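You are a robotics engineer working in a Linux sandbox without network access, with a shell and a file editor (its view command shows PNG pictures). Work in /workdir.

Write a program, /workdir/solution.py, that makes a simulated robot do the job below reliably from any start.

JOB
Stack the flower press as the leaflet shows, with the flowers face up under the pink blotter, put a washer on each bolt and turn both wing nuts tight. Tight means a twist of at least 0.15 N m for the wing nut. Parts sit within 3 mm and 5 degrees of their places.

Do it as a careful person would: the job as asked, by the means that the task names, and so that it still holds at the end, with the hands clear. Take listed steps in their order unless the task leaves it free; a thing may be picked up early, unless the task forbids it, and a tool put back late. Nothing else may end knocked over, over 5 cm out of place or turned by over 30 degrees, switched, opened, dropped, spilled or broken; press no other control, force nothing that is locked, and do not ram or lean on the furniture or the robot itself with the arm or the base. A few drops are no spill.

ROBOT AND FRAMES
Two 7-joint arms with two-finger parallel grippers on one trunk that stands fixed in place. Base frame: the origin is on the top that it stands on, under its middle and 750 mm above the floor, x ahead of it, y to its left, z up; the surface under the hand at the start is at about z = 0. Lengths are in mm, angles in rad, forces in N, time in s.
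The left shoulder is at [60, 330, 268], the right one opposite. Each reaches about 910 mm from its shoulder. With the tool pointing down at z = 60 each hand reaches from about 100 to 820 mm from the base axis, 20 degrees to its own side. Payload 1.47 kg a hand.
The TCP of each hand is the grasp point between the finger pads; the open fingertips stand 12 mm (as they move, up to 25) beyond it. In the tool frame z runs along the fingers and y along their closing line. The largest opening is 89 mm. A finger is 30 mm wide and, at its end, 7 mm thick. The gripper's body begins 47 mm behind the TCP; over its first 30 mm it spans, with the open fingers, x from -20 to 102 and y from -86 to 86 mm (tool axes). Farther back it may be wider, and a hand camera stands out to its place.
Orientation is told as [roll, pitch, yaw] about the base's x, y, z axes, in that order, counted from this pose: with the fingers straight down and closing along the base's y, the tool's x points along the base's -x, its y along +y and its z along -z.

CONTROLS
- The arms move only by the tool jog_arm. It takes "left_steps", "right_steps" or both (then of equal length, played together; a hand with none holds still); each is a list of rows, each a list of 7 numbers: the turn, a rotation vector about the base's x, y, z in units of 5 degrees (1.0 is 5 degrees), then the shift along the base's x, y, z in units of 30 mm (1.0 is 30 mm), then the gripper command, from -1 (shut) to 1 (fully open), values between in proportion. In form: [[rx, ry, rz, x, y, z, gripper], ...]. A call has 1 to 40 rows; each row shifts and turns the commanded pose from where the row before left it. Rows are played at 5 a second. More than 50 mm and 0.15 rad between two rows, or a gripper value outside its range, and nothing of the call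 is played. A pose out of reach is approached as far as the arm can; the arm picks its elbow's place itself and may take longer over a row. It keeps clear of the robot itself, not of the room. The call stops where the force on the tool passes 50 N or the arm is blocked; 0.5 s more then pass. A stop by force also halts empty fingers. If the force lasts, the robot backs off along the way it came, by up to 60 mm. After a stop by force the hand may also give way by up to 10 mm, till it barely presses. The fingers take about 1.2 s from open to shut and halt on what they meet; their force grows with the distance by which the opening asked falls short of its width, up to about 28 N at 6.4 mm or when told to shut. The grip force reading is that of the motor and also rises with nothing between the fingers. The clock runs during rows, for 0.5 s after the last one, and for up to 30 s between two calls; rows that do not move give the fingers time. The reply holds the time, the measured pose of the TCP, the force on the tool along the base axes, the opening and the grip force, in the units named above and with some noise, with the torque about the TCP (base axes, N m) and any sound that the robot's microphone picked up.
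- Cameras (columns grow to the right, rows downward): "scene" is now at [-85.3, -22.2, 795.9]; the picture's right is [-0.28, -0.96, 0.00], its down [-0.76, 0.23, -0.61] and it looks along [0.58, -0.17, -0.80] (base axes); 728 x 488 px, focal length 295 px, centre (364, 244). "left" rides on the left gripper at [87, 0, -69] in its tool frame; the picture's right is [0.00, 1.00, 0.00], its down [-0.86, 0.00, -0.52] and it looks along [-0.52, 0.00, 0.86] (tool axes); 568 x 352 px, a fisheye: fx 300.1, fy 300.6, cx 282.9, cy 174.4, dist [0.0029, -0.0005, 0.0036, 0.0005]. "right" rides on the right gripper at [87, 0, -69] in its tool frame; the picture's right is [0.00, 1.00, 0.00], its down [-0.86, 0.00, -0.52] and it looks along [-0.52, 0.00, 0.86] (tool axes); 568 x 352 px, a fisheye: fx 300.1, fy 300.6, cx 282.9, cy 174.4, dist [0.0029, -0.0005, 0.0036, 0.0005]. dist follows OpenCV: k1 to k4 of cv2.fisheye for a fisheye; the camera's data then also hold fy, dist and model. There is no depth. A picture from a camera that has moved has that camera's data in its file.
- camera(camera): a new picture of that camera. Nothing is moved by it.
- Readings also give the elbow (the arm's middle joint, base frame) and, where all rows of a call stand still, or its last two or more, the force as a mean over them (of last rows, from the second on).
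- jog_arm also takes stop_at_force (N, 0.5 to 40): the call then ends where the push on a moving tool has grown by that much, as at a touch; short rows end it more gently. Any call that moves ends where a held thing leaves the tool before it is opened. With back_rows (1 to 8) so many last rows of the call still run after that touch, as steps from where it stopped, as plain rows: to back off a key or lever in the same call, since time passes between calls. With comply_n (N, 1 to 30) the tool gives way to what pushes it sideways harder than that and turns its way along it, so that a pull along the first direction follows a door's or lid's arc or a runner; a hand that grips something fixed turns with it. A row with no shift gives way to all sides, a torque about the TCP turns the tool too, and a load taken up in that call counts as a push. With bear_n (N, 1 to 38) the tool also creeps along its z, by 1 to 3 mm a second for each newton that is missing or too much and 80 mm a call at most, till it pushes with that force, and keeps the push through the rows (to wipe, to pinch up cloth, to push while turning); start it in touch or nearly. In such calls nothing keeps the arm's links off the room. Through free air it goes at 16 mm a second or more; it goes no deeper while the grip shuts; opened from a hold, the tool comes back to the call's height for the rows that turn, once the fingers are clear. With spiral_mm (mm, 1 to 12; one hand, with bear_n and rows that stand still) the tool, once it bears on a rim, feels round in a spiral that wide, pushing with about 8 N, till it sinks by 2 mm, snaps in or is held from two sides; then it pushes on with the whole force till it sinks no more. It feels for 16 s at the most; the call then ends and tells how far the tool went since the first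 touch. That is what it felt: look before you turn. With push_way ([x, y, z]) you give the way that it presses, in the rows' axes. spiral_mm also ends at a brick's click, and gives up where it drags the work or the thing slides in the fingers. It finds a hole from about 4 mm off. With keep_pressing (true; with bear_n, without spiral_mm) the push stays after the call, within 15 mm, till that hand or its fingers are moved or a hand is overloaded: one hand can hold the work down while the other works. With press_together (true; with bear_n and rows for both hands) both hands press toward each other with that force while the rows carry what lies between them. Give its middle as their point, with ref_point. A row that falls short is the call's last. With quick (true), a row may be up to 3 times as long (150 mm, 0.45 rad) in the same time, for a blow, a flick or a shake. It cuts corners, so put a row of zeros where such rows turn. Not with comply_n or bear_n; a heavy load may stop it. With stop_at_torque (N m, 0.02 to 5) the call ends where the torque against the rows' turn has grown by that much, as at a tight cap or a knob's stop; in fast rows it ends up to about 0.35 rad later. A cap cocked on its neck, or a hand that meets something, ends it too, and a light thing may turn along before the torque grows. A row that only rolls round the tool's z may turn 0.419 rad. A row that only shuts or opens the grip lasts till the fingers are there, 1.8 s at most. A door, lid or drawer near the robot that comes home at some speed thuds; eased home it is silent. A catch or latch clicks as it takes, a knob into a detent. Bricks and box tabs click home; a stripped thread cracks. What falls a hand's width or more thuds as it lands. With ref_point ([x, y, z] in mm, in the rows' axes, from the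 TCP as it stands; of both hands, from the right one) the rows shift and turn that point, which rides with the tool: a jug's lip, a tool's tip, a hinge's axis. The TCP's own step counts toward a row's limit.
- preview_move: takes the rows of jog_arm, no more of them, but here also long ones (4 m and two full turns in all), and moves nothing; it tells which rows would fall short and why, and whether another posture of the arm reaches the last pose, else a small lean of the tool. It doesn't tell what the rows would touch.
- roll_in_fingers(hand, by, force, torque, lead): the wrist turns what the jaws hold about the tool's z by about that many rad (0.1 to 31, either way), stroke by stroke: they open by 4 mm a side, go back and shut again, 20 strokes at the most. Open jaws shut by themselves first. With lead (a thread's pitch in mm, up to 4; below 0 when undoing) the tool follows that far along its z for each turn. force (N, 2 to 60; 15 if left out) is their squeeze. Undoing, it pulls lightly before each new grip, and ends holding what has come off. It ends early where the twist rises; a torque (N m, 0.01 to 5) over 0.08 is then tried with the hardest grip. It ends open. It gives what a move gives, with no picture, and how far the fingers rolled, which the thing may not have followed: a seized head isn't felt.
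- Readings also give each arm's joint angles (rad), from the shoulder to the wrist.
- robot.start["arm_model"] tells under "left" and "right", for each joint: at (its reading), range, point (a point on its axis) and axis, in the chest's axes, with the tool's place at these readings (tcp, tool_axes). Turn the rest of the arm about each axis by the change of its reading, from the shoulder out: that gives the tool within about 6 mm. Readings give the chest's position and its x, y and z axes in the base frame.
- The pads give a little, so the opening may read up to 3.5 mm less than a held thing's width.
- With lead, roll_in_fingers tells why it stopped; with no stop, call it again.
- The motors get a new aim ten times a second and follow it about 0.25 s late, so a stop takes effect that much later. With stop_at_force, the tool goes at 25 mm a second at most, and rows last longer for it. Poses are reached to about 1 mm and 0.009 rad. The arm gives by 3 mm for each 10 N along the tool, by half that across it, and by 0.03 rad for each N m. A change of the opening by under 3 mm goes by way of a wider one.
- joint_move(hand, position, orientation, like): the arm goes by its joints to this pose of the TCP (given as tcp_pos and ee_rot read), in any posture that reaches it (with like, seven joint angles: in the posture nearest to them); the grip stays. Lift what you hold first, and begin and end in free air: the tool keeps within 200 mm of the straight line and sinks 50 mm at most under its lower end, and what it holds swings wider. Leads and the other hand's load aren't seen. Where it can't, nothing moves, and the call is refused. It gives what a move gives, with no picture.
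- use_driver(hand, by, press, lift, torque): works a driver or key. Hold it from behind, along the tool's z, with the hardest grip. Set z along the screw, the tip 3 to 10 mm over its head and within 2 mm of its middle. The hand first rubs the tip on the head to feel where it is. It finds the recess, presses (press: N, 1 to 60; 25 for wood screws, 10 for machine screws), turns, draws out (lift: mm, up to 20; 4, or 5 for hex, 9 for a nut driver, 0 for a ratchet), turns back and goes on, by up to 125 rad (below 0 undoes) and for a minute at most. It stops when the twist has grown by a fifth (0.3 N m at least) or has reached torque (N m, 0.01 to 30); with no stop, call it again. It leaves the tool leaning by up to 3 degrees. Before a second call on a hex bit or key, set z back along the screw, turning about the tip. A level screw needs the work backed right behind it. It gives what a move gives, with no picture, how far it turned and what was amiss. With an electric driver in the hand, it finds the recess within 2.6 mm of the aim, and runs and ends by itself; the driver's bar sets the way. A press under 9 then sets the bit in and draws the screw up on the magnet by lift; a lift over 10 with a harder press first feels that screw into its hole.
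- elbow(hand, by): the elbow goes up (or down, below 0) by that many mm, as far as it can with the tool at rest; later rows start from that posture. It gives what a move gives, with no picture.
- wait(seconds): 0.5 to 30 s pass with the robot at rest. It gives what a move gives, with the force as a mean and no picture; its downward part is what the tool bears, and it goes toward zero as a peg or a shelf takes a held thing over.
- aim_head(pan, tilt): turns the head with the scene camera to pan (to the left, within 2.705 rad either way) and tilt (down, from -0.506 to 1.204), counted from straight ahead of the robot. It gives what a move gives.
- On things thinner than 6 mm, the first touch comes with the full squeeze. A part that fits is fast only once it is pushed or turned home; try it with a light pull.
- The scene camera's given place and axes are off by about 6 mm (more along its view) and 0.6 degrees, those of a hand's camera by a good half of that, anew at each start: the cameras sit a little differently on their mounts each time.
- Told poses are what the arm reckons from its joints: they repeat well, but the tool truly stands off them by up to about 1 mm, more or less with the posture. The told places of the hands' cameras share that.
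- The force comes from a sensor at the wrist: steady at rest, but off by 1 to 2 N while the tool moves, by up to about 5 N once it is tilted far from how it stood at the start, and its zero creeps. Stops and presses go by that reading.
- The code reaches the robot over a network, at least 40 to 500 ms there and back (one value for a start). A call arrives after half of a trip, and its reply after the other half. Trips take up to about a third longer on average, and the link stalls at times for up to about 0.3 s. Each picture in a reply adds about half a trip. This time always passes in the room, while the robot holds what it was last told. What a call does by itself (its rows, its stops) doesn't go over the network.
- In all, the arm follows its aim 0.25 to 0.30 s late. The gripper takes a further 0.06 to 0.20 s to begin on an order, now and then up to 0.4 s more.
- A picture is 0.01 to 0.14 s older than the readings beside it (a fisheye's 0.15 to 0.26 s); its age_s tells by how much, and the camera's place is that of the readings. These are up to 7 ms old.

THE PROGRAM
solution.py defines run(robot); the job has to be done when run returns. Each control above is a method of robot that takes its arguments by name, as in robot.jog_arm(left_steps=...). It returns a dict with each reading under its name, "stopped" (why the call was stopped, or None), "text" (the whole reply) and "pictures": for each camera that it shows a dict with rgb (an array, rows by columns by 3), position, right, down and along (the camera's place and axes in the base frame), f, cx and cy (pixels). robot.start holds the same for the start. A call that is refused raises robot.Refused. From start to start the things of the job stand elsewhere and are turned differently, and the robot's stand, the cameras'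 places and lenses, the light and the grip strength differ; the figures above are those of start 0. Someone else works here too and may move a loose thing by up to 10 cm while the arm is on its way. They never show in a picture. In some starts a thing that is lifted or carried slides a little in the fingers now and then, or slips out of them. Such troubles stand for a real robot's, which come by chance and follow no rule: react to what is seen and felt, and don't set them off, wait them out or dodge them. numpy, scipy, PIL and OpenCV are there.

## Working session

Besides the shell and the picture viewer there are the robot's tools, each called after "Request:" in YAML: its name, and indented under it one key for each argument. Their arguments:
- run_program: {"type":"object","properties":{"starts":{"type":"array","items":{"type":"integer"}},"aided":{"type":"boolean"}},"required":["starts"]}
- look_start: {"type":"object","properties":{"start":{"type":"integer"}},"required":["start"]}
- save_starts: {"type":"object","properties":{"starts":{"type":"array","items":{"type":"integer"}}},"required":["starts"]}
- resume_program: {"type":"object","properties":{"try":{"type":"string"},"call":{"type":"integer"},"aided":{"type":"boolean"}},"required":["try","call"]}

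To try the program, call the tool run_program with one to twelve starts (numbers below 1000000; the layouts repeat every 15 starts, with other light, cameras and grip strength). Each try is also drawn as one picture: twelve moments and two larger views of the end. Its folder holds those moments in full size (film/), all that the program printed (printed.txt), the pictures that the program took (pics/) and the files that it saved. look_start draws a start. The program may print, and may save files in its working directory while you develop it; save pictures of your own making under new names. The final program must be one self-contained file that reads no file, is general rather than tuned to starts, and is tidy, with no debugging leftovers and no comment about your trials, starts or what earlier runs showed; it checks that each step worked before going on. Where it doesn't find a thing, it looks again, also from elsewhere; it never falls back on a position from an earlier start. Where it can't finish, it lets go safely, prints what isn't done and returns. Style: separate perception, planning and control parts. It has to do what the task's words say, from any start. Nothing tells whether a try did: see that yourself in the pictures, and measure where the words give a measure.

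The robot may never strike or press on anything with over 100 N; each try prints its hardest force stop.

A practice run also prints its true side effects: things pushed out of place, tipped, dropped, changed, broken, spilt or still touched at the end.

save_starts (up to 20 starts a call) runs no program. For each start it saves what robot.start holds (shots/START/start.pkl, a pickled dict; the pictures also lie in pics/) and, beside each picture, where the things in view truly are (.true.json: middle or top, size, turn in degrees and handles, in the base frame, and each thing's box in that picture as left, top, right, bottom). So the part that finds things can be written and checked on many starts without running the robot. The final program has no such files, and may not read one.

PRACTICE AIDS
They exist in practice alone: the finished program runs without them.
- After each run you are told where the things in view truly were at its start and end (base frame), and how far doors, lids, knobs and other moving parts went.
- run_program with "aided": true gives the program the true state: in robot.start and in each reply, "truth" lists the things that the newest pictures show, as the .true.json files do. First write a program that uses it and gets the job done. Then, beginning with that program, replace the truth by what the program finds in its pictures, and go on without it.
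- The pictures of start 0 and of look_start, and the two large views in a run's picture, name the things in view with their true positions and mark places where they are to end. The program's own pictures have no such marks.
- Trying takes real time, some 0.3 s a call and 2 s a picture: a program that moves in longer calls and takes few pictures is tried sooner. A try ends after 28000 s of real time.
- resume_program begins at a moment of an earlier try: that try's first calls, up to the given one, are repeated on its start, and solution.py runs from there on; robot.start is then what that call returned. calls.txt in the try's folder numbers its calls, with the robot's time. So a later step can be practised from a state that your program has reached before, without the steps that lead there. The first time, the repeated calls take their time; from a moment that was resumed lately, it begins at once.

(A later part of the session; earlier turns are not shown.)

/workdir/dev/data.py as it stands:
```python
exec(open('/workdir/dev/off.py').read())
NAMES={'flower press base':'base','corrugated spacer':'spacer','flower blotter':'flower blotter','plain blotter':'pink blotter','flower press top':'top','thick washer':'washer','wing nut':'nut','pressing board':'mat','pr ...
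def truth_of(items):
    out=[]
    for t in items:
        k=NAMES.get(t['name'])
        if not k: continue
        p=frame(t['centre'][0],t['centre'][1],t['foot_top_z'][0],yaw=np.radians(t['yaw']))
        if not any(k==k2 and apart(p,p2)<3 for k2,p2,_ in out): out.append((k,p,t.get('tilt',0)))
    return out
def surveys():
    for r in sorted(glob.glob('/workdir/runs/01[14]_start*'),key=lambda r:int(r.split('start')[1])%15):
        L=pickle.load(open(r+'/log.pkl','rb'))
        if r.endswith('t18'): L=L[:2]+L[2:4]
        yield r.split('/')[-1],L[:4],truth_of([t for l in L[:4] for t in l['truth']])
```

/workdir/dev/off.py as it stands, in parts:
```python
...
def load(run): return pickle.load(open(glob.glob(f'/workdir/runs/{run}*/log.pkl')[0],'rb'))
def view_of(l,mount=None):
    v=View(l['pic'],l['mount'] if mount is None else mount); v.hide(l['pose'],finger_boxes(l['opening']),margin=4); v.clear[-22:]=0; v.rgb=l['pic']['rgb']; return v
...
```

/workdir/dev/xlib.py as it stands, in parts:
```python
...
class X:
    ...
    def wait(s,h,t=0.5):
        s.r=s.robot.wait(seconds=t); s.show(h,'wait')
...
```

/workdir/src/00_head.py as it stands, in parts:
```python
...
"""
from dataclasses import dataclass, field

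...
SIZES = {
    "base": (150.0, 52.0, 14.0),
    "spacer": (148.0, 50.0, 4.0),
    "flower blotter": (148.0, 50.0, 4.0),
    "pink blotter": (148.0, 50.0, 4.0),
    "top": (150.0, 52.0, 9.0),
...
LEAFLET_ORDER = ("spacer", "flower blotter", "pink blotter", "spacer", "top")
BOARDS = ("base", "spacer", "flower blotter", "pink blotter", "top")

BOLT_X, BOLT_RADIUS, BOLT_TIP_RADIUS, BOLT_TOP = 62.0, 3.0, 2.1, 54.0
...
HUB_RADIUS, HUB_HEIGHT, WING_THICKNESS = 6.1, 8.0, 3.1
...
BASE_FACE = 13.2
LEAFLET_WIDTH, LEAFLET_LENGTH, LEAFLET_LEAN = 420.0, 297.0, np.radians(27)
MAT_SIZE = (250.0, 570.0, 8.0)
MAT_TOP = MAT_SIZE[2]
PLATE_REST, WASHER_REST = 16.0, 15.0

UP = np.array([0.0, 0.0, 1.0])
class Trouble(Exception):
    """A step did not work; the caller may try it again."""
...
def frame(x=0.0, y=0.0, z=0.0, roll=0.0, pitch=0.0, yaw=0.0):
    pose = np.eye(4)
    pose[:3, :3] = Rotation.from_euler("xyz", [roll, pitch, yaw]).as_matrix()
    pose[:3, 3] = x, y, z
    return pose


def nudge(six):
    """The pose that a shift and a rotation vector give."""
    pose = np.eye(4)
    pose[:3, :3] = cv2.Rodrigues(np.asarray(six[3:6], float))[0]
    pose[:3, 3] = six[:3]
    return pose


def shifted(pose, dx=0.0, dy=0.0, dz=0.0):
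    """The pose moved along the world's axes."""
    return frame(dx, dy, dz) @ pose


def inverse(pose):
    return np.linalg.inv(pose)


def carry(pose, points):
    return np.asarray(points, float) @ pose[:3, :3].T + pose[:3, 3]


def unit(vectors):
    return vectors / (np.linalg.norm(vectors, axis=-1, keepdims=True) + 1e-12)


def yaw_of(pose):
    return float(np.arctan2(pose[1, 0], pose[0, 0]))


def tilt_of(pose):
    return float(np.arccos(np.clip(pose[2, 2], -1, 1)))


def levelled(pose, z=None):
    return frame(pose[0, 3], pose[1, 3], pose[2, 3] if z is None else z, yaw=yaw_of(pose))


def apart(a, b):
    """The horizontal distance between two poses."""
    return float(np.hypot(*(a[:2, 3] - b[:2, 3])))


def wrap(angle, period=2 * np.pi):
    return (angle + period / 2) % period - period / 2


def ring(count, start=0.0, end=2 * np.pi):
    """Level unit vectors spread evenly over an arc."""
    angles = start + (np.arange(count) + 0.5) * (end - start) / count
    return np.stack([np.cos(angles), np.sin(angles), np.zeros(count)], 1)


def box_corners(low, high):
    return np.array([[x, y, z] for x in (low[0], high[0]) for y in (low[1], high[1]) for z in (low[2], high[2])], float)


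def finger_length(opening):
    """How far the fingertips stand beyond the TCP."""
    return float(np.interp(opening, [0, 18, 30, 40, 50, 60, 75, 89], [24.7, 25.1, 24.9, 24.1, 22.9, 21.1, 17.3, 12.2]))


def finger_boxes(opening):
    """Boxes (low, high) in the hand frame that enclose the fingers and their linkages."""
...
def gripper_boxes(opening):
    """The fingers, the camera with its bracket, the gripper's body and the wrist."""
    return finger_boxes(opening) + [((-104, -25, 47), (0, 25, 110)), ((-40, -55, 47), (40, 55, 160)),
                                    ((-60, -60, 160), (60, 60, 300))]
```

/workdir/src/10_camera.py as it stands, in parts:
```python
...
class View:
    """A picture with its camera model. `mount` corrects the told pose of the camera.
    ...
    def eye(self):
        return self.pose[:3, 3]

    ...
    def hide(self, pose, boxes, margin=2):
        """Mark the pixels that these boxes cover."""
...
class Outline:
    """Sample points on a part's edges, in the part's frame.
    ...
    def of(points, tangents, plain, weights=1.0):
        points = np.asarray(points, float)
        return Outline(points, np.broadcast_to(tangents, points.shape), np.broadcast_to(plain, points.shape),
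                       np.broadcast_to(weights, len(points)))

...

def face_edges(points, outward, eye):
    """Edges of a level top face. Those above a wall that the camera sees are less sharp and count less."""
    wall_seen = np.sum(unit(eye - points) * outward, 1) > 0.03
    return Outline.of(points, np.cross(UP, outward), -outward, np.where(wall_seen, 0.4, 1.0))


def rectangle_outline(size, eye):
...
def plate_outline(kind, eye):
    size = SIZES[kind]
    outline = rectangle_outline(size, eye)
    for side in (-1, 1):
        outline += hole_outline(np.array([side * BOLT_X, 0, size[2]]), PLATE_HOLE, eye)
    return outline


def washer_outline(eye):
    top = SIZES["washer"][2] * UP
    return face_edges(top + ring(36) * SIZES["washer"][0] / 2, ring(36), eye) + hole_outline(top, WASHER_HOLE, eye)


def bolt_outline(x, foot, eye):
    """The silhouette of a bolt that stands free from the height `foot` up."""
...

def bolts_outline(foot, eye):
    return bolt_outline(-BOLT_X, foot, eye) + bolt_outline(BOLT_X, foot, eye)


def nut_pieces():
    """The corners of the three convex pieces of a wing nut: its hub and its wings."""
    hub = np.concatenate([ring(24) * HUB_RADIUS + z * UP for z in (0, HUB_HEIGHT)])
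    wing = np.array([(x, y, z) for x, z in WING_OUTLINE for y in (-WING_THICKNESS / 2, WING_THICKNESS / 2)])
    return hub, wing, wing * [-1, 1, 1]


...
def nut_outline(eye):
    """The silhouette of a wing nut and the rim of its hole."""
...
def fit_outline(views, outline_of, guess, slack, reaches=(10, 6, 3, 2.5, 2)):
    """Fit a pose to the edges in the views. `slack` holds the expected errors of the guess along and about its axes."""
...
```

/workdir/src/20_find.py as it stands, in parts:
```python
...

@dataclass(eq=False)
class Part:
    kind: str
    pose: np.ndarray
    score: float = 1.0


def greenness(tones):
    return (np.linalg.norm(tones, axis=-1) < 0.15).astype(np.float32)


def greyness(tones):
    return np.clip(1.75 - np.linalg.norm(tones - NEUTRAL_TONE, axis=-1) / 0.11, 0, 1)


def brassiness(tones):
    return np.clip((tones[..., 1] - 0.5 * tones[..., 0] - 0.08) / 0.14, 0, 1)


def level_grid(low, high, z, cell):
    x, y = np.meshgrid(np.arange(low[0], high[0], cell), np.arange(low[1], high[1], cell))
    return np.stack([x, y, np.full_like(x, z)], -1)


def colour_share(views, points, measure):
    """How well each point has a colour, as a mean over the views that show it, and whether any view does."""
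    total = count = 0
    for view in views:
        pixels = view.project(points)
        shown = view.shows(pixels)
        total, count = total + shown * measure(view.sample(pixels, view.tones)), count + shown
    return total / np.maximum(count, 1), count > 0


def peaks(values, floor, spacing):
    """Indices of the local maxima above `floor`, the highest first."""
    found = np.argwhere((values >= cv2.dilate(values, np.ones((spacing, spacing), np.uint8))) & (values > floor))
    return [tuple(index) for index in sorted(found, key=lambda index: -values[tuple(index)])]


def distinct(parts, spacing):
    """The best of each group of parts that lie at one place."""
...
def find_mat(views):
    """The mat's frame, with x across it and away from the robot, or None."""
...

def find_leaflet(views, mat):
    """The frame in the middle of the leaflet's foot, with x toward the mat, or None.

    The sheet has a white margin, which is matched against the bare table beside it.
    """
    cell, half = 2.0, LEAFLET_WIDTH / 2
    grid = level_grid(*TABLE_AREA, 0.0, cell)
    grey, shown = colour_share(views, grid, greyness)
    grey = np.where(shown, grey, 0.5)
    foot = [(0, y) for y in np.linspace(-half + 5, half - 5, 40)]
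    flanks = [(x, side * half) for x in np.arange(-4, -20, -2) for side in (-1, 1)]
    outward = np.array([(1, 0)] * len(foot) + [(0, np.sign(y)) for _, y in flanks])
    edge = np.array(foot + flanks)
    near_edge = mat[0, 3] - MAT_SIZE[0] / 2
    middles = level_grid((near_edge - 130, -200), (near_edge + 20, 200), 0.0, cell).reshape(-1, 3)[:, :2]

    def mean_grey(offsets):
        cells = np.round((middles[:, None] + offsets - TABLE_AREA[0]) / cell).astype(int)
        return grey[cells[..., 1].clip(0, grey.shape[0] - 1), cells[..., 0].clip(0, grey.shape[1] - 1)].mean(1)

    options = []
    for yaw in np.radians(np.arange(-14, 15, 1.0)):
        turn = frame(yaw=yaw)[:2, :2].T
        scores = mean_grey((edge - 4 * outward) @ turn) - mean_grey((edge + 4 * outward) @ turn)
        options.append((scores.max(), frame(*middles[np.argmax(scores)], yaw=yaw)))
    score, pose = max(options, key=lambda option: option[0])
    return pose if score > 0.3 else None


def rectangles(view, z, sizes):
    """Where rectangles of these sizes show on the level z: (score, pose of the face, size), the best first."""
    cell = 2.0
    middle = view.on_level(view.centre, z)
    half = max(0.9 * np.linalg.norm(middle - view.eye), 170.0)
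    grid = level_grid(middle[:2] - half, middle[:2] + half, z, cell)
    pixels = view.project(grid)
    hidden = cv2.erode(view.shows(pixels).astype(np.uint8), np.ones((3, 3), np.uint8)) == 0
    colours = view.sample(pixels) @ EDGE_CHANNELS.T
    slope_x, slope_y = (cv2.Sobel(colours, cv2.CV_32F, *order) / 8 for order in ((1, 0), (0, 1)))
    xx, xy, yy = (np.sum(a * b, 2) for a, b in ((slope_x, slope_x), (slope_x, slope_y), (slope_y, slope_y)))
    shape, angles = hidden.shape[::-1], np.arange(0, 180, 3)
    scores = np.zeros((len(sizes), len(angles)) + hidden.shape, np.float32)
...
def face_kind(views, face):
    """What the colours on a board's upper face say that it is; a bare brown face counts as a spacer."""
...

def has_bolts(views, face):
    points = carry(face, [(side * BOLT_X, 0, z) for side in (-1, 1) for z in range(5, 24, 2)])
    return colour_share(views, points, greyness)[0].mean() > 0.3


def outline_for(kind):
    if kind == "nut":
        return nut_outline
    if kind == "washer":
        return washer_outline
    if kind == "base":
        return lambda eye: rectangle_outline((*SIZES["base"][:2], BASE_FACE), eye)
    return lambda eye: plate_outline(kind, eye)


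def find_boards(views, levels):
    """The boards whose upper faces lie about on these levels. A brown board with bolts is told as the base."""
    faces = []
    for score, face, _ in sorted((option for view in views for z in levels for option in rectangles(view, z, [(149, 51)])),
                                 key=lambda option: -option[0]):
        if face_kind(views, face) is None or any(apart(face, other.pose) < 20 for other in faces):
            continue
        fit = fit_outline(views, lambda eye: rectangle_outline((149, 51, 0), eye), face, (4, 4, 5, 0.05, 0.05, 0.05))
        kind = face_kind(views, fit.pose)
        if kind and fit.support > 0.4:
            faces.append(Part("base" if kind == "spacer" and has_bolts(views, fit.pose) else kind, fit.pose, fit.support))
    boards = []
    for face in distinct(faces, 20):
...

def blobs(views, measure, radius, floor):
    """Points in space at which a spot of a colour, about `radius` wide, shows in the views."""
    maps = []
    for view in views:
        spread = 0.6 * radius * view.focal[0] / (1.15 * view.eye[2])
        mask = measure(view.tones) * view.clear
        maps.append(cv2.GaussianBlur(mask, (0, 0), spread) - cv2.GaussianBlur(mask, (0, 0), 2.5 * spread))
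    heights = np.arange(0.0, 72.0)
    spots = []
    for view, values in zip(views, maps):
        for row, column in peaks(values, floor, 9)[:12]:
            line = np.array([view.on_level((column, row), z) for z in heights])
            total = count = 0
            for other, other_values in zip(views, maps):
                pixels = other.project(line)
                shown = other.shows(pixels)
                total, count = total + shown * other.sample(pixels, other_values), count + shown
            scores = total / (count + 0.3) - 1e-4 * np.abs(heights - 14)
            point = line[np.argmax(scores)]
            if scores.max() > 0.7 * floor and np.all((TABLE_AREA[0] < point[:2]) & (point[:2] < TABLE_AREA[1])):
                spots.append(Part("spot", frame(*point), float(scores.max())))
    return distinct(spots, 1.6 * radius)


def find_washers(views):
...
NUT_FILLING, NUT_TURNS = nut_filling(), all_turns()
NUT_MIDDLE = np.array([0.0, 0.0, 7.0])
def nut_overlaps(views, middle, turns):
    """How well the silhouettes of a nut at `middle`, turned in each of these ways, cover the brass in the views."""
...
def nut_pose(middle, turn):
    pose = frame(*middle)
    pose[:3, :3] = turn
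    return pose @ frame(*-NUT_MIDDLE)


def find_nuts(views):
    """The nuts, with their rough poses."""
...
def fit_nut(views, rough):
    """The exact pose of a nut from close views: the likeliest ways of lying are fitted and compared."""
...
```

```bash
cd /workdir && python - <<'E'
s=open('src/00_head.py').read()
s=s.replace('''PLATE_REST, WASHER_REST = 16.0, 15.0
''','''PLATE_REST = 16.0
PLATE_SEATS = ((-86.0, -195.0), (0.0, -195.0), (86.0, -195.0), (-86.0, 195.0), (0.0, 195.0))
MAT_FIXTURES = (
    [((x - 20, y + dy - 4, MAT_TOP), (x + 20, y + dy + 4, PLATE_REST)) for x, y in PLATE_SEATS for dy in (-40, 40)]
    + [((82, y - 3, MAT_TOP), (88, y + 3, 16)) for y in (160, 230)]
    + [((64.5, y - 5.5, MAT_TOP), (75.5, y + 5.5, 15)) for y in (-50, 50)]
    + [((68, y - 2, 15), (72, y + 2, 21)) for y in (-50, 50)]
)
''')
s=s.replace('''BOARDS = ("base", "spacer", "flower blotter", "pink blotter", "top")
''','''PLATES = frozenset(LEAFLET_ORDER)
ENDS = (1, -1)
''')
s=s.replace('''def inverse(pose):''','''def turned(pose, pivot, rotation_vector):
    """The pose turned about a point, with the rotation given along the world's axes."""
    return frame(*pivot) @ nudge(np.concatenate([np.zeros(3), rotation_vector])) @ frame(*-np.asarray(pivot)) @ pose


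def inverse(pose):''')
s=s.replace('''def apart(a, b):''','''def at_height(pose, z):
    return shifted(pose, dz=z - pose[2, 3])


def facing_as(pose, other):
    """Of the two equal poses of a part that looks the same after half a turn, the one nearer to `other`."""
    return pose if pose[:3, 0] @ other[:3, 0] >= 0 else pose @ frame(yaw=np.pi)


def apart(a, b):''')
s=s.replace('''def finger_length(opening):''','''def box_points(low, high, spacing=3.5):
    """Points spread over the surface of a box."""
    ticks = [np.linspace(a, b, int((b - a) / spacing) + 2) for a, b in zip(low, high)]
    points = np.stack(np.meshgrid(*ticks), -1).reshape(-1, 3)
    return points[np.any((points == low) | (points == high), 1)]


def box_of(kind):
    length, width, height = SIZES[kind]
    return (-length / 2, -width / 2, 0.0), (length / 2, width / 2, height)


def finger_length(opening):''')
open('src/00_head.py','w').write(s)

s=open('src/20_find.py').read()
a=s.index('@dataclass(eq=False)\nclass Part:'); b=s.index('def greenness')
s=s[:a]+'''@dataclass(eq=False)
class Part:
    kind: str
    pose: np.ndarray
    score: float = 1.0

    def outline(self, eye):
        if self.kind == "nut":
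            return nut_outline(eye)
        return washer_outline(eye) if self.kind == "washer" else plate_outline(self.kind, eye)

    def points(self):
        """Points that stand for the part's body, in the world's frame."""
        if self.kind == "washer":
            return carry(self.pose, np.concatenate([ring(16) * SIZES["washer"][0] / 2 + z * UP for z in (0, 4)]))
        return carry(self.pose, NUT_FILLING[::3] if self.kind == "nut" else box_points(*box_of(self.kind)))


@dataclass(eq=False)
class Press(Part):
    """The base with what has been put on it. Its ends are 1 and -1, after the sign of their x."""
    layers: int = 0
    washers: frozenset = frozenset()
    nuts: frozenset = frozenset()

    @property
    def top_kind(self):
        return LEAFLET_ORDER[self.layers - 1] if self.layers else "base"

    @property
    def height(self):
        return BASE_FACE + sum(SIZES[kind][2] for kind in LEAFLET_ORDER[:self.layers])

    def foot(self, end):
        """The height from which this end's bolt stands free."""
        return self.height + (SIZES["washer"][2] if end in self.washers else 0)

    def bolt(self, end, z=BOLT_TOP):
        return carry(self.pose, (end * BOLT_X, 0, z))

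    def bolts_outline(self, eye, ends=ENDS):
        return sum((bolt_outline(end * BOLT_X, self.foot(end), eye) for end in ends if end not in self.nuts), NO_OUTLINE)

    def outline(self, eye):
        return rectangle_outline((*SIZES[self.top_kind][:2], self.height), eye) + self.bolts_outline(eye)

    def points(self):
        low, high = box_of("base")
        pieces = [box_points(low, (*high[:2], self.height))]
        for end in ENDS:
            radius, top = (16, BOLT_TOP + 14) if end in self.nuts else (BOLT_RADIUS, BOLT_TOP)
            pieces.append(box_points((end * BOLT_X - radius, -radius, self.height), (end * BOLT_X + radius, radius, top)))
        return carry(self.pose, np.concatenate(pieces))


@dataclass
class Scene:
    """What lies on the table. `parts` are the loose ones."""
    mat: np.ndarray
    leaflet: np.ndarray
    press: Press
    parts: list


'''+s[b:]
a=s.index('def find_leaflet'); b=s.index('def rectangles')
s=s[:a]+'''def find_leaflet(views, mat):
    """The frame in the middle of the leaflet's foot, with x toward the mat and z up the sheet, or None.

    The sheet's white margin is told from the bare table beside it, first along its foot and then at its flanks.
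    """
    def best_of(poses, edge, outward):
        inside, outside = (colour_share(views, np.array([carry(pose, edge + step * outward) for pose in poses]), greyness)[0]
                           for step in (-4, 4))
        scores = np.mean(inside - outside, 1)
        return poses[np.argmax(scores)], scores.max()

    half, near_edge = LEAFLET_WIDTH / 2, mat[0, 3] - MAT_SIZE[0] / 2
    foot = np.array([(0, y, 0) for y in np.linspace(-half, half, 40)])
    pose, score = best_of([frame(x, 0, 0, pitch=-LEAFLET_LEAN, yaw=yaw) for x in np.arange(near_edge - 140, near_edge + 30, 2)
                           for yaw in np.radians(np.arange(-15, 16))], foot, UP * -1)
    flanks = np.array([(0, side * half, z) for side in (-1, 1) for z in range(5, 80, 4)])
    pose, _ = best_of([pose @ frame(y=y) for y in range(-200, 201, 2)], flanks, np.sign(flanks) * (0, 1, 0))
    return pose if score > 0.2 else None


'''+s[b:]
s=s.replace("half = max(0.9 * np.linalg.norm(middle - view.eye), 170.0)","half = max(1.1 * np.linalg.norm(middle - view.eye), 170.0)")
a=s.index('def has_bolts'); b=s.index('def blobs')
s=s[:a]+'''def has_bolts(views, face):
    shares = [colour_share(views, carry(face, [(end * BOLT_X, 0, z) for z in range(5, 24, 2)]), greyness)[0].mean()
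              for end in ENDS]
    return max(shares) > 0.45


def find_boards(views, levels):
    """The boards whose upper faces lie about on these levels. A brown board with bolts is told as the base."""
    faces = []
    for _, face, _ in sorted((option for view in views for z in levels for option in rectangles(view, z, [(149, 51)])),
                             key=lambda option: -option[0]):
        if face_kind(views, face) is None or any(apart(face, other.pose) < 20 for other in faces):
            continue
        fit = fit_outline(views, lambda eye: rectangle_outline((149, 51, 0), eye), face, (4, 4, 5, 0.05, 0.05, 0.05))
        kind = face_kind(views, fit.pose)
        if kind and fit.support > 0.5:
            faces.append(Part("base" if kind == "spacer" and has_bolts(views, fit.pose) else kind, fit.pose, fit.support))
    boards = []
    for face in distinct(faces, 20):
        board = (Press if face.kind == "base" else Part)(face.kind, face.pose @ frame(z=-SIZES[face.kind][2]))
        fit = fit_outline(views, board.outline, board.pose, (2, 2, 3, 0.05, 0.05, 0.03), (3, 2.5, 2))
        if fit.support > 0.55:
            boards.append(Part(face.kind, fit.pose, fit.support))
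    return boards


'''+s[b:]
s+='''

def read_scene(views, before):
    """Everything on the table. What the views do not show of the mat, the leaflet and the press is kept from before."""
    mat = find_mat(views)
    if mat is None and before is None:
        return None
    mat = before.mat if mat is None else mat
    leaflet = find_leaflet(views, mat)
    if leaflet is not None:
        for view in views:
            view.hide(leaflet, [((0, -LEAFLET_WIDTH / 2, z), (0, LEAFLET_WIDTH / 2, z + 50)) for z in range(0, 250, 50)])
    elif before is not None:
        leaflet = before.leaflet
    press = before.press if before else None
    parts = find_boards(views, [18.0] + ([MAT_TOP + press.height] if press and press.layers > 1 else []))
    on_top = "base" if press is None or press.top_kind == "spacer" else press.top_kind
    for part in [part for part in parts if part.kind in (on_top, "base")]:
        parts.remove(part)
        press = press or Press("base", part.pose)
        press = replace(press, pose=facing_as(part.pose, press.pose) @ frame(z=SIZES[part.kind][2] - press.height))
    for view in views:
        for part in parts + ([press] if press else []):
            if getattr(part, "top_kind", part.kind) == "flower blotter":
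                low, high = box_of("flower blotter")
                view.hide(part.pose, [(low, (*high[:2], getattr(part, "height", high[2])))])
    for part in find_washers(views) + find_nuts(views):
        bolts = [frame(*press.bolt(end)) for end in ENDS] if press else []
        if all(apart(part.pose, bolt) > 9 for bolt in bolts):
            parts.append(part)
    return Scene(mat, leaflet, press, parts)


def fit_part(views, part):
    """The exact pose of a loose part from close views, or None if it is not about where it was."""
    if part.kind == "nut":
        near = [nut for nut in find_nuts(views) if apart(nut.pose, part.pose) < 25]
        found = fit_nut(views, near[0].pose) if near else None
    else:
        slack = (3, 3, 3, 0.15, 0.15, 1e-5) if part.kind == "washer" else (3, 3, 3, 0.05, 0.05, 0.05)
        fit = fit_outline(views, part.outline, part.pose, slack)
        found = replace(part, pose=fit.pose, score=fit.support)
    if found is None or found.score < 0.55:
        return None
    if tilt_of(found.pose) * SIZES[part.kind][0] < 3 + (2 if part.kind == "nut" else 0):
        found.pose = fit_outline(views, part.outline, levelled(found.pose), (1, 1, 1, 1e-5, 1e-5, 0.03), (3, 2)).pose
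    return found


def read_press(views, press):
    """The press from close views, with one layer more if that is what they show, or None if it is not there."""
    options = []
    for layers in range(press.layers, min(press.layers + 1, len(LEAFLET_ORDER)) + 1):
        option = replace(press, layers=layers)
        fit = fit_outline(views, option.outline, press.pose, (3, 3, 1, 0.02, 0.02, 0.05))
        option.pose, option.score = fit.pose, fit.support - 0.1 * abs(fit.pose[2, 3] - press.pose[2, 3])
        kind = face_kind(views, option.pose @ frame(z=option.height))
        if kind == (option.top_kind if layers else "spacer") and option.score > 0.45:
            options.append(option)
    if not options:
        return None
    found = max(options, key=lambda option: option.score)
    if found.layers == len(LEAFLET_ORDER):
        def shows(end, radius, z, measure):
            return colour_share(views, found.bolt(end, z) + ring(24) * radius, measure)[0].mean()

        found.nuts = frozenset(end for end in ENDS if shows(end, 4.8, BOLT_TOP - 3, brassiness) > 0.4)
        found.washers = frozenset(end for end in ENDS if (end in found.nuts and end in press.washers)
                                  or shows(end, 7.0, found.height + 4, greyness) > 0.6)
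    return found


def fit_seated_nut(views, press, end):
    """The pose of the nut on this end's bolt, or None."""
    turns = np.array([frame(yaw=yaw)[:3, :3] for yaw in np.radians(np.arange(0, 180, 6))])
    middles = [press.bolt(end, z) + NUT_MIDDLE for z in np.arange(press.foot(end), BOLT_TOP - 2, 2)]
    overlaps = np.array([nut_overlaps(views, middle, turns) for middle in middles])
    level, turn = np.unravel_index(np.argmax(overlaps), overlaps.shape)
    fit = fit_outline(views, nut_outline, nut_pose(middles[level], turns[turn]), (1, 1, 2, 1e-5, 1e-5, 0.1), (4, 3, 2))
    return fit.pose if overlaps.max() > 0.4 and fit.support > 0.4 else None
'''
open('src/20_find.py','w').write(s)
s=open('src/10_camera.py').read()
s=s.replace('''def face_edges(''','''NO_OUTLINE = Outline.of(np.zeros((0, 3)), UP, UP)


def face_edges(''',1)
a=s.index('def bolts_outline'); b=s.index('def nut_pieces')
s=s[:a]+s[b:]
open('src/10_camera.py','w').write(s)
s=open('src/00_head.py').read()
s=s.replace("from dataclasses import dataclass, field","from dataclasses import dataclass, replace")
open('src/00_head.py','w').write(s)
E
cat > src/30_plan.py <<'E'


# ======================================================================================================================
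# Planning
# ======================================================================================================================

SHOULDER = np.array([60.0, 330.0])
ARM_REACH, WRIST_RANGE, MAX_TILT = 700.0, np.radians(150), np.radians(60)
APPROACH, GROUND_GAP = 24.0, 0.7
WORK_PLACE = (-15.0, 0.0)


def middle_yaw(side, pose):
    """The yaw at which the wrist of this arm (1 left, -1 right) is in the middle of its range."""
    x, y = pose[:2, 3] - SHOULDER * (1, side)
    return side * np.pi + float(np.arctan2(y, x))


def coordinates(side, pose):
    """Position, roll, pitch and yaw, with the yaw counted so that a straight way stays in the wrist's range."""
    roll, pitch, yaw = Rotation.from_matrix(pose[:3, :3]).as_euler("xyz")
    middle = middle_yaw(side, pose)
    return np.concatenate([pose[:3, 3], [roll, pitch, middle + wrap(yaw - middle)]])


def strain(side, pose):
    """A cost for an awkward pose of the hand; infinite where the arm is not to go."""
    twist = abs(wrap(yaw_of(pose) - middle_yaw(side, pose)))
    stretch = np.linalg.norm(carry(pose, (0, 0, 250))[:2] - SHOULDER * (1, side))
    if twist > WRIST_RANGE or stretch > ARM_REACH or tilt_of(pose) > MAX_TILT + 1e-3:
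        return np.inf
    return 0.5 * twist ** 2 + 0.05 * max(stretch - 640, 0) + 3 * tilt_of(pose)


def camera_pose(x, y, z, pitch):
    """The pose of a hand whose camera is at this place, on the side away from the robot."""
    return frame(x, y, z, pitch=pitch, yaw=np.pi) @ frame(87, 0, -69)


def survey_poses(side, second_round):
    places = ((450, 330, 280), (450, 170, 280)) if second_round else ((490, 270, 330), (490, 70, 330))
    return [camera_pose(x, side * y, z, np.radians(22)) for x, y, z in places]


def close_poses(point, wide):
    """Two poses from which a hand sees a thing past its fingers; `wide` for a thing as long as a plate."""
    ahead, height = (8, 140) if wide else (20, 112)
    return [frame(point[0] - ahead, point[1] + aside, height, yaw=np.pi) for aside in (-50, 50)]


def calibration_poses(side, plate):
    """Views of a plate from three sides and two heights."""
    across = wrap(yaw_of(plate) - np.pi / 2, np.pi)
    return [frame(*plate[:2, 3], z, yaw=across + side * quarters * np.pi / 2) @ frame(ahead, aside)
            for quarters, z, ahead, aside in ((1, 150, 0, 0), (1, 95, 0, 55), (1, 95, 0, -55), (2, 92, 20, 0), (3, 92, 0, 0))]


def lies_on_rails(part, mat):
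    place = carry(inverse(mat), part.pose[:3, 3])[:2]
    return part.kind in PLATES and np.linalg.norm(place - np.array(PLATE_SEATS), axis=1).min() < 14


class Obstacles:
    """The things of a scene as a cloud of points."""

    def __init__(self, scene, without=None):
        self.mat = scene.mat
        half = np.array(MAT_SIZE) / 2
        rim = box_points((-half[0], -half[1], MAT_TOP), (half[0], half[1], MAT_TOP))
        fixed = [rim[np.any(np.abs(rim[:, :2]) == half[:2], 1)]] + [box_points(*box) for box in MAT_FIXTURES]
        things = [carry(scene.mat, np.concatenate(fixed))]
        things += [part.points() for part in [scene.press, *scene.parts] if part is not None and part is not without]
        self.top = max(points[:, 2].max() for points in things)
        if scene.leaflet is not None:
            things.append(carry(scene.leaflet, box_points((0, -LEAFLET_WIDTH / 2, 0), (0, LEAFLET_WIDTH / 2, LEAFLET_LENGTH), 9)))
        self.points = np.unique(np.concatenate(things), axis=0)

    def ground(self, points):
        on_mat = np.all(np.abs(carry(inverse(self.mat), points)[..., :2]) < np.array(MAT_SIZE[:2]) / 2 + 1, -1)
        return np.where(on_mat, MAT_TOP, 0.0)

    def over_ground(self, pose, boxes):
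        corners = carry(pose, np.concatenate([box_corners(*box) for box in boxes]))
        return float(np.min(corners[:, 2] - self.ground(corners)))

    def clearance(self, pose, boxes, enough, above=-1.0):
        """The distance from the boxes to the nearest point higher than `above`, counted up to `enough`."""
        local = (self.points[self.points[:, 2] > above] - pose[:3, 3]) @ pose[:3, :3]
        low, high = np.array(boxes, float).transpose(1, 0, 2)
        near = local[np.all((local > low.min(0) - enough) & (local < high.max(0) + enough), 1)][:, None]
        gaps = np.linalg.norm(np.maximum(np.maximum(low - near, near - high), 0), axis=2)
        return float(gaps.min(initial=enough))


def cheapest(options, further_cost, count=6):
    """The best few of (cost, option) pairs, with a further cost that is worked out only where it can matter."""
    best = []
    for cost, option in sorted(options, key=lambda pair: pair[0]):
        if cost == np.inf or (len(best) == count and cost > best[-1][0]):
            break
        total = cost + further_cost(option)
        if total < np.inf:
            best = sorted(best + [(total, option)], key=lambda pair: pair[0])[:count]
    return best


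def crowding(clearance, least, enough):
    return np.inf if clearance < least else 20 * ((enough - clearance) / enough) ** 2


@dataclass
class Grasp:
    """A pose of the hand in the part's frame. `on_ground`: the fingertips go down as far as the ground lets them."""
    pose: np.ndarray
    width: float
    opening: float
    on_ground: bool
    square: bool


def grips_of(kind):
    """Where a part can be gripped: (cost, frame with y across the part, width, how far the fingertips should pass it)."""
    _, width, height = SIZES[kind]
    if kind == "nut":
        return [(0, frame(z=13, yaw=np.pi / 2), SIZES["nut"][0], 10.0), (14, frame(z=6), 2 * HUB_RADIUS, 5.0)]
    if kind == "washer":
        return [(0, frame(z=height, yaw=yaw), width, height + 5) for yaw in np.radians(np.arange(0, 180, 15))]
    depth = height - 2 if kind == "base" else height + 5.5
    return [(abs(x) / 4, frame(x, 0, height), width, depth) for x in (0, -12, 12, -24, 24)]


def hand_turns(grip):
    """Ways to turn the hand on a grip: closing along it or level, and leaning about that line by various angles."""
    across, up = grip[:3, 1], grip[:3, 2]
    if up[2] > 0.9999:
        return [grip[:3, :3]]
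    turns = []
    for line in [across] + ([unit(across * (1, 1, 0))] if 0.1 < abs(across[2]) < 0.75 else []):
        ahead = unit(np.cross(line, UP))
        upright = np.stack([ahead, line, np.cross(ahead, line)], 1)
        leans = [np.arctan2(up @ ahead, up @ upright[:, 2]), *np.radians(np.arange(-60, 61, 15))]
        turns += [upright @ frame(pitch=lean)[:3, :3] for lean in leans]
    return turns


def plan_grasps(obstacles, side, part):
    """The best grasps of a part for one hand, as (cost, grasp)."""
    options = []
    for grip_cost, grip, width, depth in grips_of(part.kind):
        grip = part.pose @ grip
        for turn in hand_turns(grip):
            askew = float(np.arccos(np.clip(turn[:, 2] @ grip[:3, 2], -1, 1)))
            slip = float(np.arccos(np.clip(abs(turn[:, 1] @ grip[:3, 1]), 0, 1)))
            for flip, along, shallower in product((0, np.pi), (0,) if width > 40 else (0, -5, 5, -10, 10), (0, 3, 6)):
                pose = grip.copy()
                pose[:3, :3] = turn
                pose = pose @ frame(along, 0, finger_length(width) - depth + shallower, yaw=flip)
                cost = strain(side, pose)
                if cost == np.inf:
                    continue
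                lift = max(GROUND_GAP - obstacles.over_ground(pose, finger_boxes(width)[:2]), 0) / pose[2, 2]
                if depth - shallower - lift < 2.4 or (shallower and lift):
                    continue
                square = askew < 0.05 and grip_cost < 10 and abs(along) < 6
                cost += grip_cost + (0 if square else 12 + 8 * askew + 10 * slip) + 0.5 * abs(along) + 1.2 * (shallower + lift)
                for extra, room in ((0, 13), (2, 9), (5, 6)):
                    grasp = Grasp(inverse(part.pose) @ pose @ frame(z=lift), width, width + room, lift > 0, square)
                    options.append((cost + extra, grasp))

    def further_cost(grasp):
        pose, boxes = part.pose @ grasp.pose, gripper_boxes(grasp.opening)
        if obstacles.over_ground(pose, boxes[2:]) < 2:
            return np.inf
        ways = ((pose, boxes), (pose, finger_boxes(grasp.width)), (pose @ frame(z=APPROACH / 2), boxes),
                (pose @ frame(z=APPROACH), boxes))
        return crowding(min(obstacles.clearance(*way, 5.0) for way in ways), 0.6, 5.0)

    return cheapest(options, further_cost)


def work_room(obstacles, press):
    """How crowded the room is that the hands need around a press at this pose."""
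    fingers = obstacles.clearance(press, [((-95, -46, 0), (95, 46, 60))], 24.0, above=press[2, 3] + 0.5)
    cameras = obstacles.clearance(press, [((-170, -104, 118), (170, 104, 180))], 24.0)
    return crowding(min(fingers, cameras), 0, 24.0)


def is_well_placed(scene):
    x, y = carry(inverse(scene.mat), scene.press.pose[:3, 3])[:2]
    across = wrap(yaw_of(scene.press.pose) - yaw_of(scene.mat) - np.pi / 2, np.pi)
    flat = tilt_of(scene.press.pose) < 0.025 and abs(scene.press.pose[2, 3] - MAT_TOP) < 2.5
    return flat and -100 < x < 35 and abs(y) < 45 and abs(across) < 0.2 and \
        work_room(Obstacles(scene, scene.press), scene.press.pose) < 18


def resting_places(obstacles, scene, load, start):
    """Where a part may be put down, as (cost, pose): the press where it is built, a plate on rails, others on the mat."""
    if load.kind == "base":
        places = [(0.04 * np.hypot(x - WORK_PLACE[0], y - WORK_PLACE[1]), scene.mat @ frame(x, y, MAT_TOP, yaw=np.pi / 2))
                  for x in range(-90, 26, 5) for y in range(-30, 31, 10)]
        places = [(cost + work_room(obstacles, pose), pose) for cost, pose in places]
        return [(cost, pose @ frame(yaw=yaw)) for cost, pose in places for yaw in (0, np.pi)]
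    if load.kind in PLATES:
        spots = [scene.mat @ frame(x, y, PLATE_REST, yaw=np.pi / 2) for x, y in PLATE_SEATS]
        yaws, box = (0, np.pi), box_of(load.kind)
    else:
        spots = [scene.mat @ frame(x, y, MAT_TOP) for x in range(-75, 76, 25) for y in range(-250, 251, 25)]
        spots = [spot for spot in spots if np.any(np.abs(carry(inverse(scene.press.pose), spot[:3, 3])[:2]) > (130, 65))]
        yaws, box = np.radians(np.arange(0, 360, 30)), ((-12, -12, 0), (12, 12, 17))
    places = [(crowding(obstacles.clearance(spot, [box], 30.0, above=spot[2, 3] + 0.5), 4, 30.0) + 0.02 * apart(spot, start), spot)
              for spot in spots]
    return [(cost, spot @ frame(yaw=yaw)) for cost, spot in sorted(places, key=lambda pair: pair[0])[:12] for yaw in yaws]


def plan_put_downs(scene, side, load, opening, start):
    """The best poses of a hand for letting go of its load, with the load as level as the hand can make it."""
    obstacles = Obstacles(scene, scene.press if load.kind == "base" else None)
    boxes = gripper_boxes(opening + 10)
    options = []
    for cost, place in resting_places(obstacles, scene, load, start):
        level = place @ inverse(load.pose)
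        for short in np.arange(0, max(tilt_of(level), 0.01), 0.15):
            pose = turned(level, place[:3, 3], unit(np.cross(level[:3, 2], UP)) * short)
            pose = shifted(pose, dz=place[2, 3] - replace(load, pose=pose @ load.pose).points()[:, 2].min())
            drop = max(GROUND_GAP - obstacles.over_ground(pose, boxes), 0)
            options.append((cost + strain(side, pose) + 20 * short + 1.5 * drop, shifted(pose, dz=drop)))
    return cheapest(options, lambda pose: crowding(obstacles.clearance(pose, boxes, 5.0), 0.6, 5.0))


def plan_way(obstacles, side, start, goal, boxes):
    """Poses that lead up, across above all things and clear of the leaflet, and down."""
    corners = np.concatenate([box_corners(*box) for box in boxes])
    hanging = max(-(corners @ pose[2, :3]).min() for pose in (start, goal))
    for height in np.arange(obstacles.top + hanging + 8, 380, 15):
        ends = [at_height(pose, max(pose[2, 3], height)) for pose in (start, goal)]
        way = np.linspace(coordinates(side, ends[0]), coordinates(side, ends[1]), 25)[1:-1]
        if all(obstacles.clearance(frame(*station), boxes, 15.0, above=obstacles.top) >= 12 for station in way):
            break
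    return [*ends, goal]


def holding_pose(press, end):
    """Where a hand grips the press at this end, leaning outward so that the other hand has room at the far bolt."""
    return press.pose @ frame(yaw=0 if end > 0 else np.pi) @ frame(72, 0, 28, pitch=np.radians(60))
E
sed -i 's/^from dataclasses import dataclass, replace/from dataclasses import dataclass, replace\nfrom itertools import product/' src/00_head.py
cat > src/40_hand.py <<'E'


# ======================================================================================================================
# Control: one arm with its gripper and camera
# ======================================================================================================================

TURN_UNIT, SHIFT_UNIT, FULL_OPENING, MAX_ROWS = np.radians(5), 30.0, 89.0, 40
REST_PLACE, REST_JOINTS = (400.0, 340.0, 300.0), np.radians([27, -30, -22, 131, -12, 77, 10])


class Hand:
    """Moves one hand along straight lines and keeps track of its commanded and its measured pose.

    `load` is the part between the fingers, with its pose in the hand's frame.
    """

    def __init__(self, robot, name):
        self.robot, self.name = robot, name
        self.side = 1 if name == "left" else -1
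        self.mount = np.eye(4)
        self.reply = robot.start
        self.aim = coordinates(self.side, self.pose)
        self.asked_opening = min(self.opening, FULL_OPENING)
        self.load = None
        self.resting = False

    def _reading(self, what):
        return self.reply[f"{self.name}_{what}"]

    @property
    def pose(self):
        return frame(*self._reading("tcp_pos"), *self._reading("ee_rot"))

    @property
    def opening(self):
        return float(self._reading("width"))

    @property
    def twist(self):
        """The torque with which the work resists a clockwise turn."""
        return float(self._reading("torque")[2])

    @property
    def load_pose(self):
        return self.pose @ self.load.pose

    def grips(self):
        return self.opening > self.asked_opening + 1.5

    def _stations(self, poses, step, turn):
        stations = [self.aim]
        for pose in poses:
            goal = coordinates(self.side, pose)
            way = goal - stations[-1]
            count = int(np.ceil(max(np.linalg.norm(way[:3]) / step, np.abs(way[3:]).sum() / turn, 1e-6)))
            stations += list(np.linspace(stations[-1], goal, count + 1)[1:])
        return stations[1:]

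    def _rows(self, stations):
        command = float(np.clip(2 * self.asked_opening / FULL_OPENING - 1, -1, 1))
        rows = []
        for last, station in zip([self.aim, *stations], stations):
            turn = Rotation.from_euler("xyz", station[3:]) * Rotation.from_euler("xyz", last[3:]).inv()
            rows.append([*(turn.as_rotvec() / TURN_UNIT), *((station[:3] - last[:3]) / SHIFT_UNIT), command])
        return {f"{self.name}_steps": np.array(rows).tolist()}

    def _play(self, stations, **options):
        """Send one row for each station. Returns whether the stop asked for was met; any other stop is trouble."""
        self.resting = False
        for first in range(0, len(stations), MAX_ROWS):
            some = stations[first:first + MAX_ROWS]
            self.reply = self.robot.jog_arm(**self._rows(some), **options)
            stopped = self.reply["stopped"]
            self.aim = coordinates(self.side, self.pose) if stopped else some[-1].copy()
            if "bear_n" in options:
                self.aim[2] = self.pose[2, 3]
            if self.load and not self.grips():
                kind, self.load = self.load.kind, None
                raise Trouble(f"the {kind} slipped out of the fingers")
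            if stopped and not any(option.startswith("stop_at") for option in options):
                raise Trouble(f"the {self.name} hand was {stopped}")
            if stopped:
                return True
        return False

    def can_reach(self, *poses):
        stations = self._stations(poses, 150.0, 0.6)
        return "fall short" not in self.robot.preview_move(**self._rows(stations))["text"]

    def move(self, *poses, step=35.0, turn=0.14, rest=1, **options):
        """Go through the poses in steps of at most this length and turn. Returns whether a stop asked for was met."""
        stations = self._stations(poses, step, turn)
        if self._play(stations + stations[-1:] * rest, **options):
            return True
        if np.linalg.norm(self.pose[:3, 3] - self.aim[:3]) > 10:
            self.aim = coordinates(self.side, self.pose)
            raise Trouble(f"the {self.name} hand did not get to its place")
        return False

    def settle(self, pose, tolerance=0.45, tries=3):
        """Correct the commanded pose till the measured one agrees with this one."""
        for _ in range(tries):
            miss = coordinates(self.side, pose) - coordinates(self.side, self.pose)
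            if np.hypot(*miss[:2]) < tolerance and abs(miss[5]) * BOLT_X < 1.5 * tolerance:
                return
            miss[3:5] = 0
            self._play([self.aim + 0.8 * miss])

    def advance(self, distance, force, step, way=-UP):
        """Go straight on till the push has grown by `force`. Returns whether something was touched."""
        return self.move(shifted(frame(*self.aim), *(way * distance)), step=step, rest=0, stop_at_force=force)

    def lift(self, distance, step=15.0):
        self.move(shifted(frame(*self.aim), dz=distance), step=step, rest=0)

    def turn_about(self, point, angle, step, **options):
        """Turn about the vertical through a point. Returns whether a stop asked for was met."""
        angles = np.linspace(0, angle, int(np.ceil(abs(angle) / step)) + 1)[1:]
        start = frame(*self.aim)
        return self.move(*(turned(start, point, UP * angle) for angle in angles), turn=2 * step, rest=0, **options)

    def set_opening(self, opening):
        self.asked_opening = opening
        self._play([self.aim] * 2)

    def release(self, room=12.0):
        self.load = None
        self.set_opening(min(self.opening + room, FULL_OPENING))

    def pause(self):
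        self.reply = self.robot.wait(seconds=0.5)

    def take_rest_posture(self):
        """Go by the joints to the side, in a posture that keeps shoulder and elbow off the things around."""
        x, y, z = REST_PLACE
        self.reply = self.robot.joint_move(hand=self.name, position=[x, self.side * y, z],
                                           orientation=[0, 0, self.side * np.pi], like=REST_JOINTS.tolist())
        self.aim = coordinates(self.side, self.pose)
        self.resting = True

    def look(self):
        view = View(self.robot.camera(camera=self.name)["pictures"][self.name], self.mount)
        view.hide(self.pose, finger_boxes(self.opening), margin=4)
        view.clear[-22:] = 0
        return view
E
cat > dev/t8.py <<'E'
exec(open('/workdir/dev/data.py').read())
import time
for name,L,T in surveys():
    vs=[view_of(l) for l in L]; t0=time.time()
    mat=find_mat(vs); leaf=find_leaflet(vs,mat); t1=time.time()
    tl=[p for k,p,_ in T if k=='leaflet'][0]@frame(yaw=-np.pi/2)@frame(96)
    out='%s leaf %s'%(name[4:],leaf is not None and np.round([*(leaf[:2,3]-tl[:2,3]),np.degrees(yaw_of(leaf)-yaw_of(tl))]))
    for w in (vs[:2],vs[2:]):
        ps=find_boards(w,[18])
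        out+='   '+' '.join('%s%.1f%s%s'%(p.kind[0],p.score,'*' if lies_on_rails(p,mat) else '','' if any(p.kind==k and apart(p.pose,q)<15 for k,q,_ in T) else '!!') for p in ps)
    print(out,'%.1f %.1f'%(t1-t0,time.time()-t1))
E
python dev/t8.py
```

```text
start15 leaf [-5. -2.  0.]   p1.0* f1.0* s1.0* t1.0*   p0.9* s0.9* s0.9* t0.9* 0.2 1.4
start16 leaf [-19. 171.   2.]   t1.0* s1.0*   s1.0* s1.0* p1.0* b1.0 0.2 1.1
start17 leaf [ -6. -12.  -2.]   p1.0* f1.0* s1.0* b0.9 t1.0* s0.9*   f1.0* s1.0* t1.0* b0.9 p1.0* s1.0* 0.2 2.0
start18 leaf [-2. -3. -1.]   b1.0 t1.0* s1.0*   s1.0* t1.0* p0.9* s1.0* f0.9* 0.2 0.9
start19 leaf [ 2. -9. -1.]   f1.0* p1.0* s0.9* s0.8* t0.9*   b1.0 p1.0* f1.0* 0.2 1.0
start20 leaf [ -1. 163.   2.]   f1.0* p1.0* t1.0* s1.0*   s1.0* t1.0* f0.9* b0.8 s0.9* p0.8* 0.2 1.1
start21 leaf [ 10. 177.  -1.]   f0.9* s1.0* b0.9 t0.9*   p1.0* t1.0* s1.0* f1.0* s1.0* b0.9 s0.6!! 0.2 1.5
start22 leaf [ -7. -10.   0.]   s1.0* p1.0* b0.9 t0.9*   t1.0* s1.0* f0.9* s1.0* p0.9* 0.2 1.1
start8 leaf [   3. -189.   -2.]   s0.8* t0.7* s0.7*   f0.7* s0.9* b0.7 p0.6* s0.7* 0.2 1.2
start9 leaf [-2. -2. -0.]   s1.0* t1.0* s1.0*   p1.0* s1.0* s1.0* f1.0* s0.7!! 0.2 1.3
start10 leaf [-6. -6. -0.]   s1.0* f1.0* p1.0* s1.0* b0.8 t1.0*   f1.0* p1.0* s1.0* s1.0* b0.9 t1.0* t0.6!! 0.2 1.9
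start11 leaf [ 1. -4. -1.]   f1.0* b0.8 s0.9* p1.0* t0.8* s0.9*   f1.0* s1.0* s1.0* b1.0 p1.0* t0.9* 0.2 2.6
start12 leaf [-11. 164.   1.]   t1.0* b0.8 s1.0* s1.0*   f1.0* t1.0* p1.0* s1.0* s1.0* b0.9 0.2 2.3
start13 leaf [ 2. -7. -0.]   s1.0* t1.0*   p1.0* s1.0* f1.0* b0.9 0.2 1.1
start14 leaf [-5.  4. -3.]   s1.0* s1.0* t0.9*   f1.0* p1.0* 0.3 0.9
```

```bash
cd /workdir && ls src && python - <<'E'
s=open('src/20_find.py').read()
a=s.index('def find_leaflet'); b=s.index('def rectangles')
s=s[:a]+'''def find_leaflet(views, mat):
    """The frame in the middle of the leaflet's foot, with x toward the mat and z up the sheet, or None.

    The white margin along the foot is told from the bare table before it and beside it.
    """
    def whiteness(poses, z):
        line = [(0, y, z) for y in np.linspace(-0.5, 0.5, 60) * LEAFLET_WIDTH]
        grey, shown = colour_share(views, np.array([carry(pose, line) for pose in poses]), greyness)
        return np.where(shown, grey, 0.5).mean(1)

    near_edge = mat[0, 3] - MAT_SIZE[0] / 2
    poses = [frame(x, 0, 0, pitch=-LEAFLET_LEAN, yaw=yaw)
             for x in np.arange(near_edge - 140, near_edge + 30, 2) for yaw in np.radians(np.arange(-15, 16))]
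    steps = whiteness(poses, 4) - whiteness(poses, -4)
    poses = [poses[np.argmax(steps)] @ frame(y=y) for y in range(-200, 201, 2)]
    return poses[np.argmax(whiteness(poses, 4) + whiteness(poses, 8))] if steps.max() > 0.2 else None


'''+s[b:]
open('src/20_find.py','w').write(s)
E
python dev/t8.py | cut -c1-40
```

```text
00_head.py
10_camera.py
20_find.py
30_plan.py
40_hand.py
start15 leaf [-5.  4.  0.]   p1.0* f1.0*
start16 leaf [-6. 22.  2.]   t1.0* s1.0*
start17 leaf [-6. -6. -2.]   p1.0* f1.0*
start18 leaf [-4. -3. -1.]   b1.0 t1.0* 
start19 leaf [ 2. -7. -0.]   f1.0* p1.0*
start20 leaf [-3. -9.  1.]   f1.0* p1.0*
start21 leaf [ 1. -5. -1.]   f0.9* s1.0*
start22 leaf [-7. -4.  0.]   s1.0* p1.0*
start8 leaf [ 0. -3. -2.]   s0.8* t0.7* 
start9 leaf [-2. -0. -0.]   s1.0* t1.0* 
start10 leaf [-6. -6. -0.]   s1.0* f1.0*
start11 leaf [ 0. -0. -1.]   f1.0* b0.8 
start12 leaf [-0.  8.  1.]   t1.0* b0.8 
start13 leaf [ 2. -3. -0.]   s1.0* t1.0*
start14 leaf [-5. -2. -3.]   s1.0* s1.0*
```

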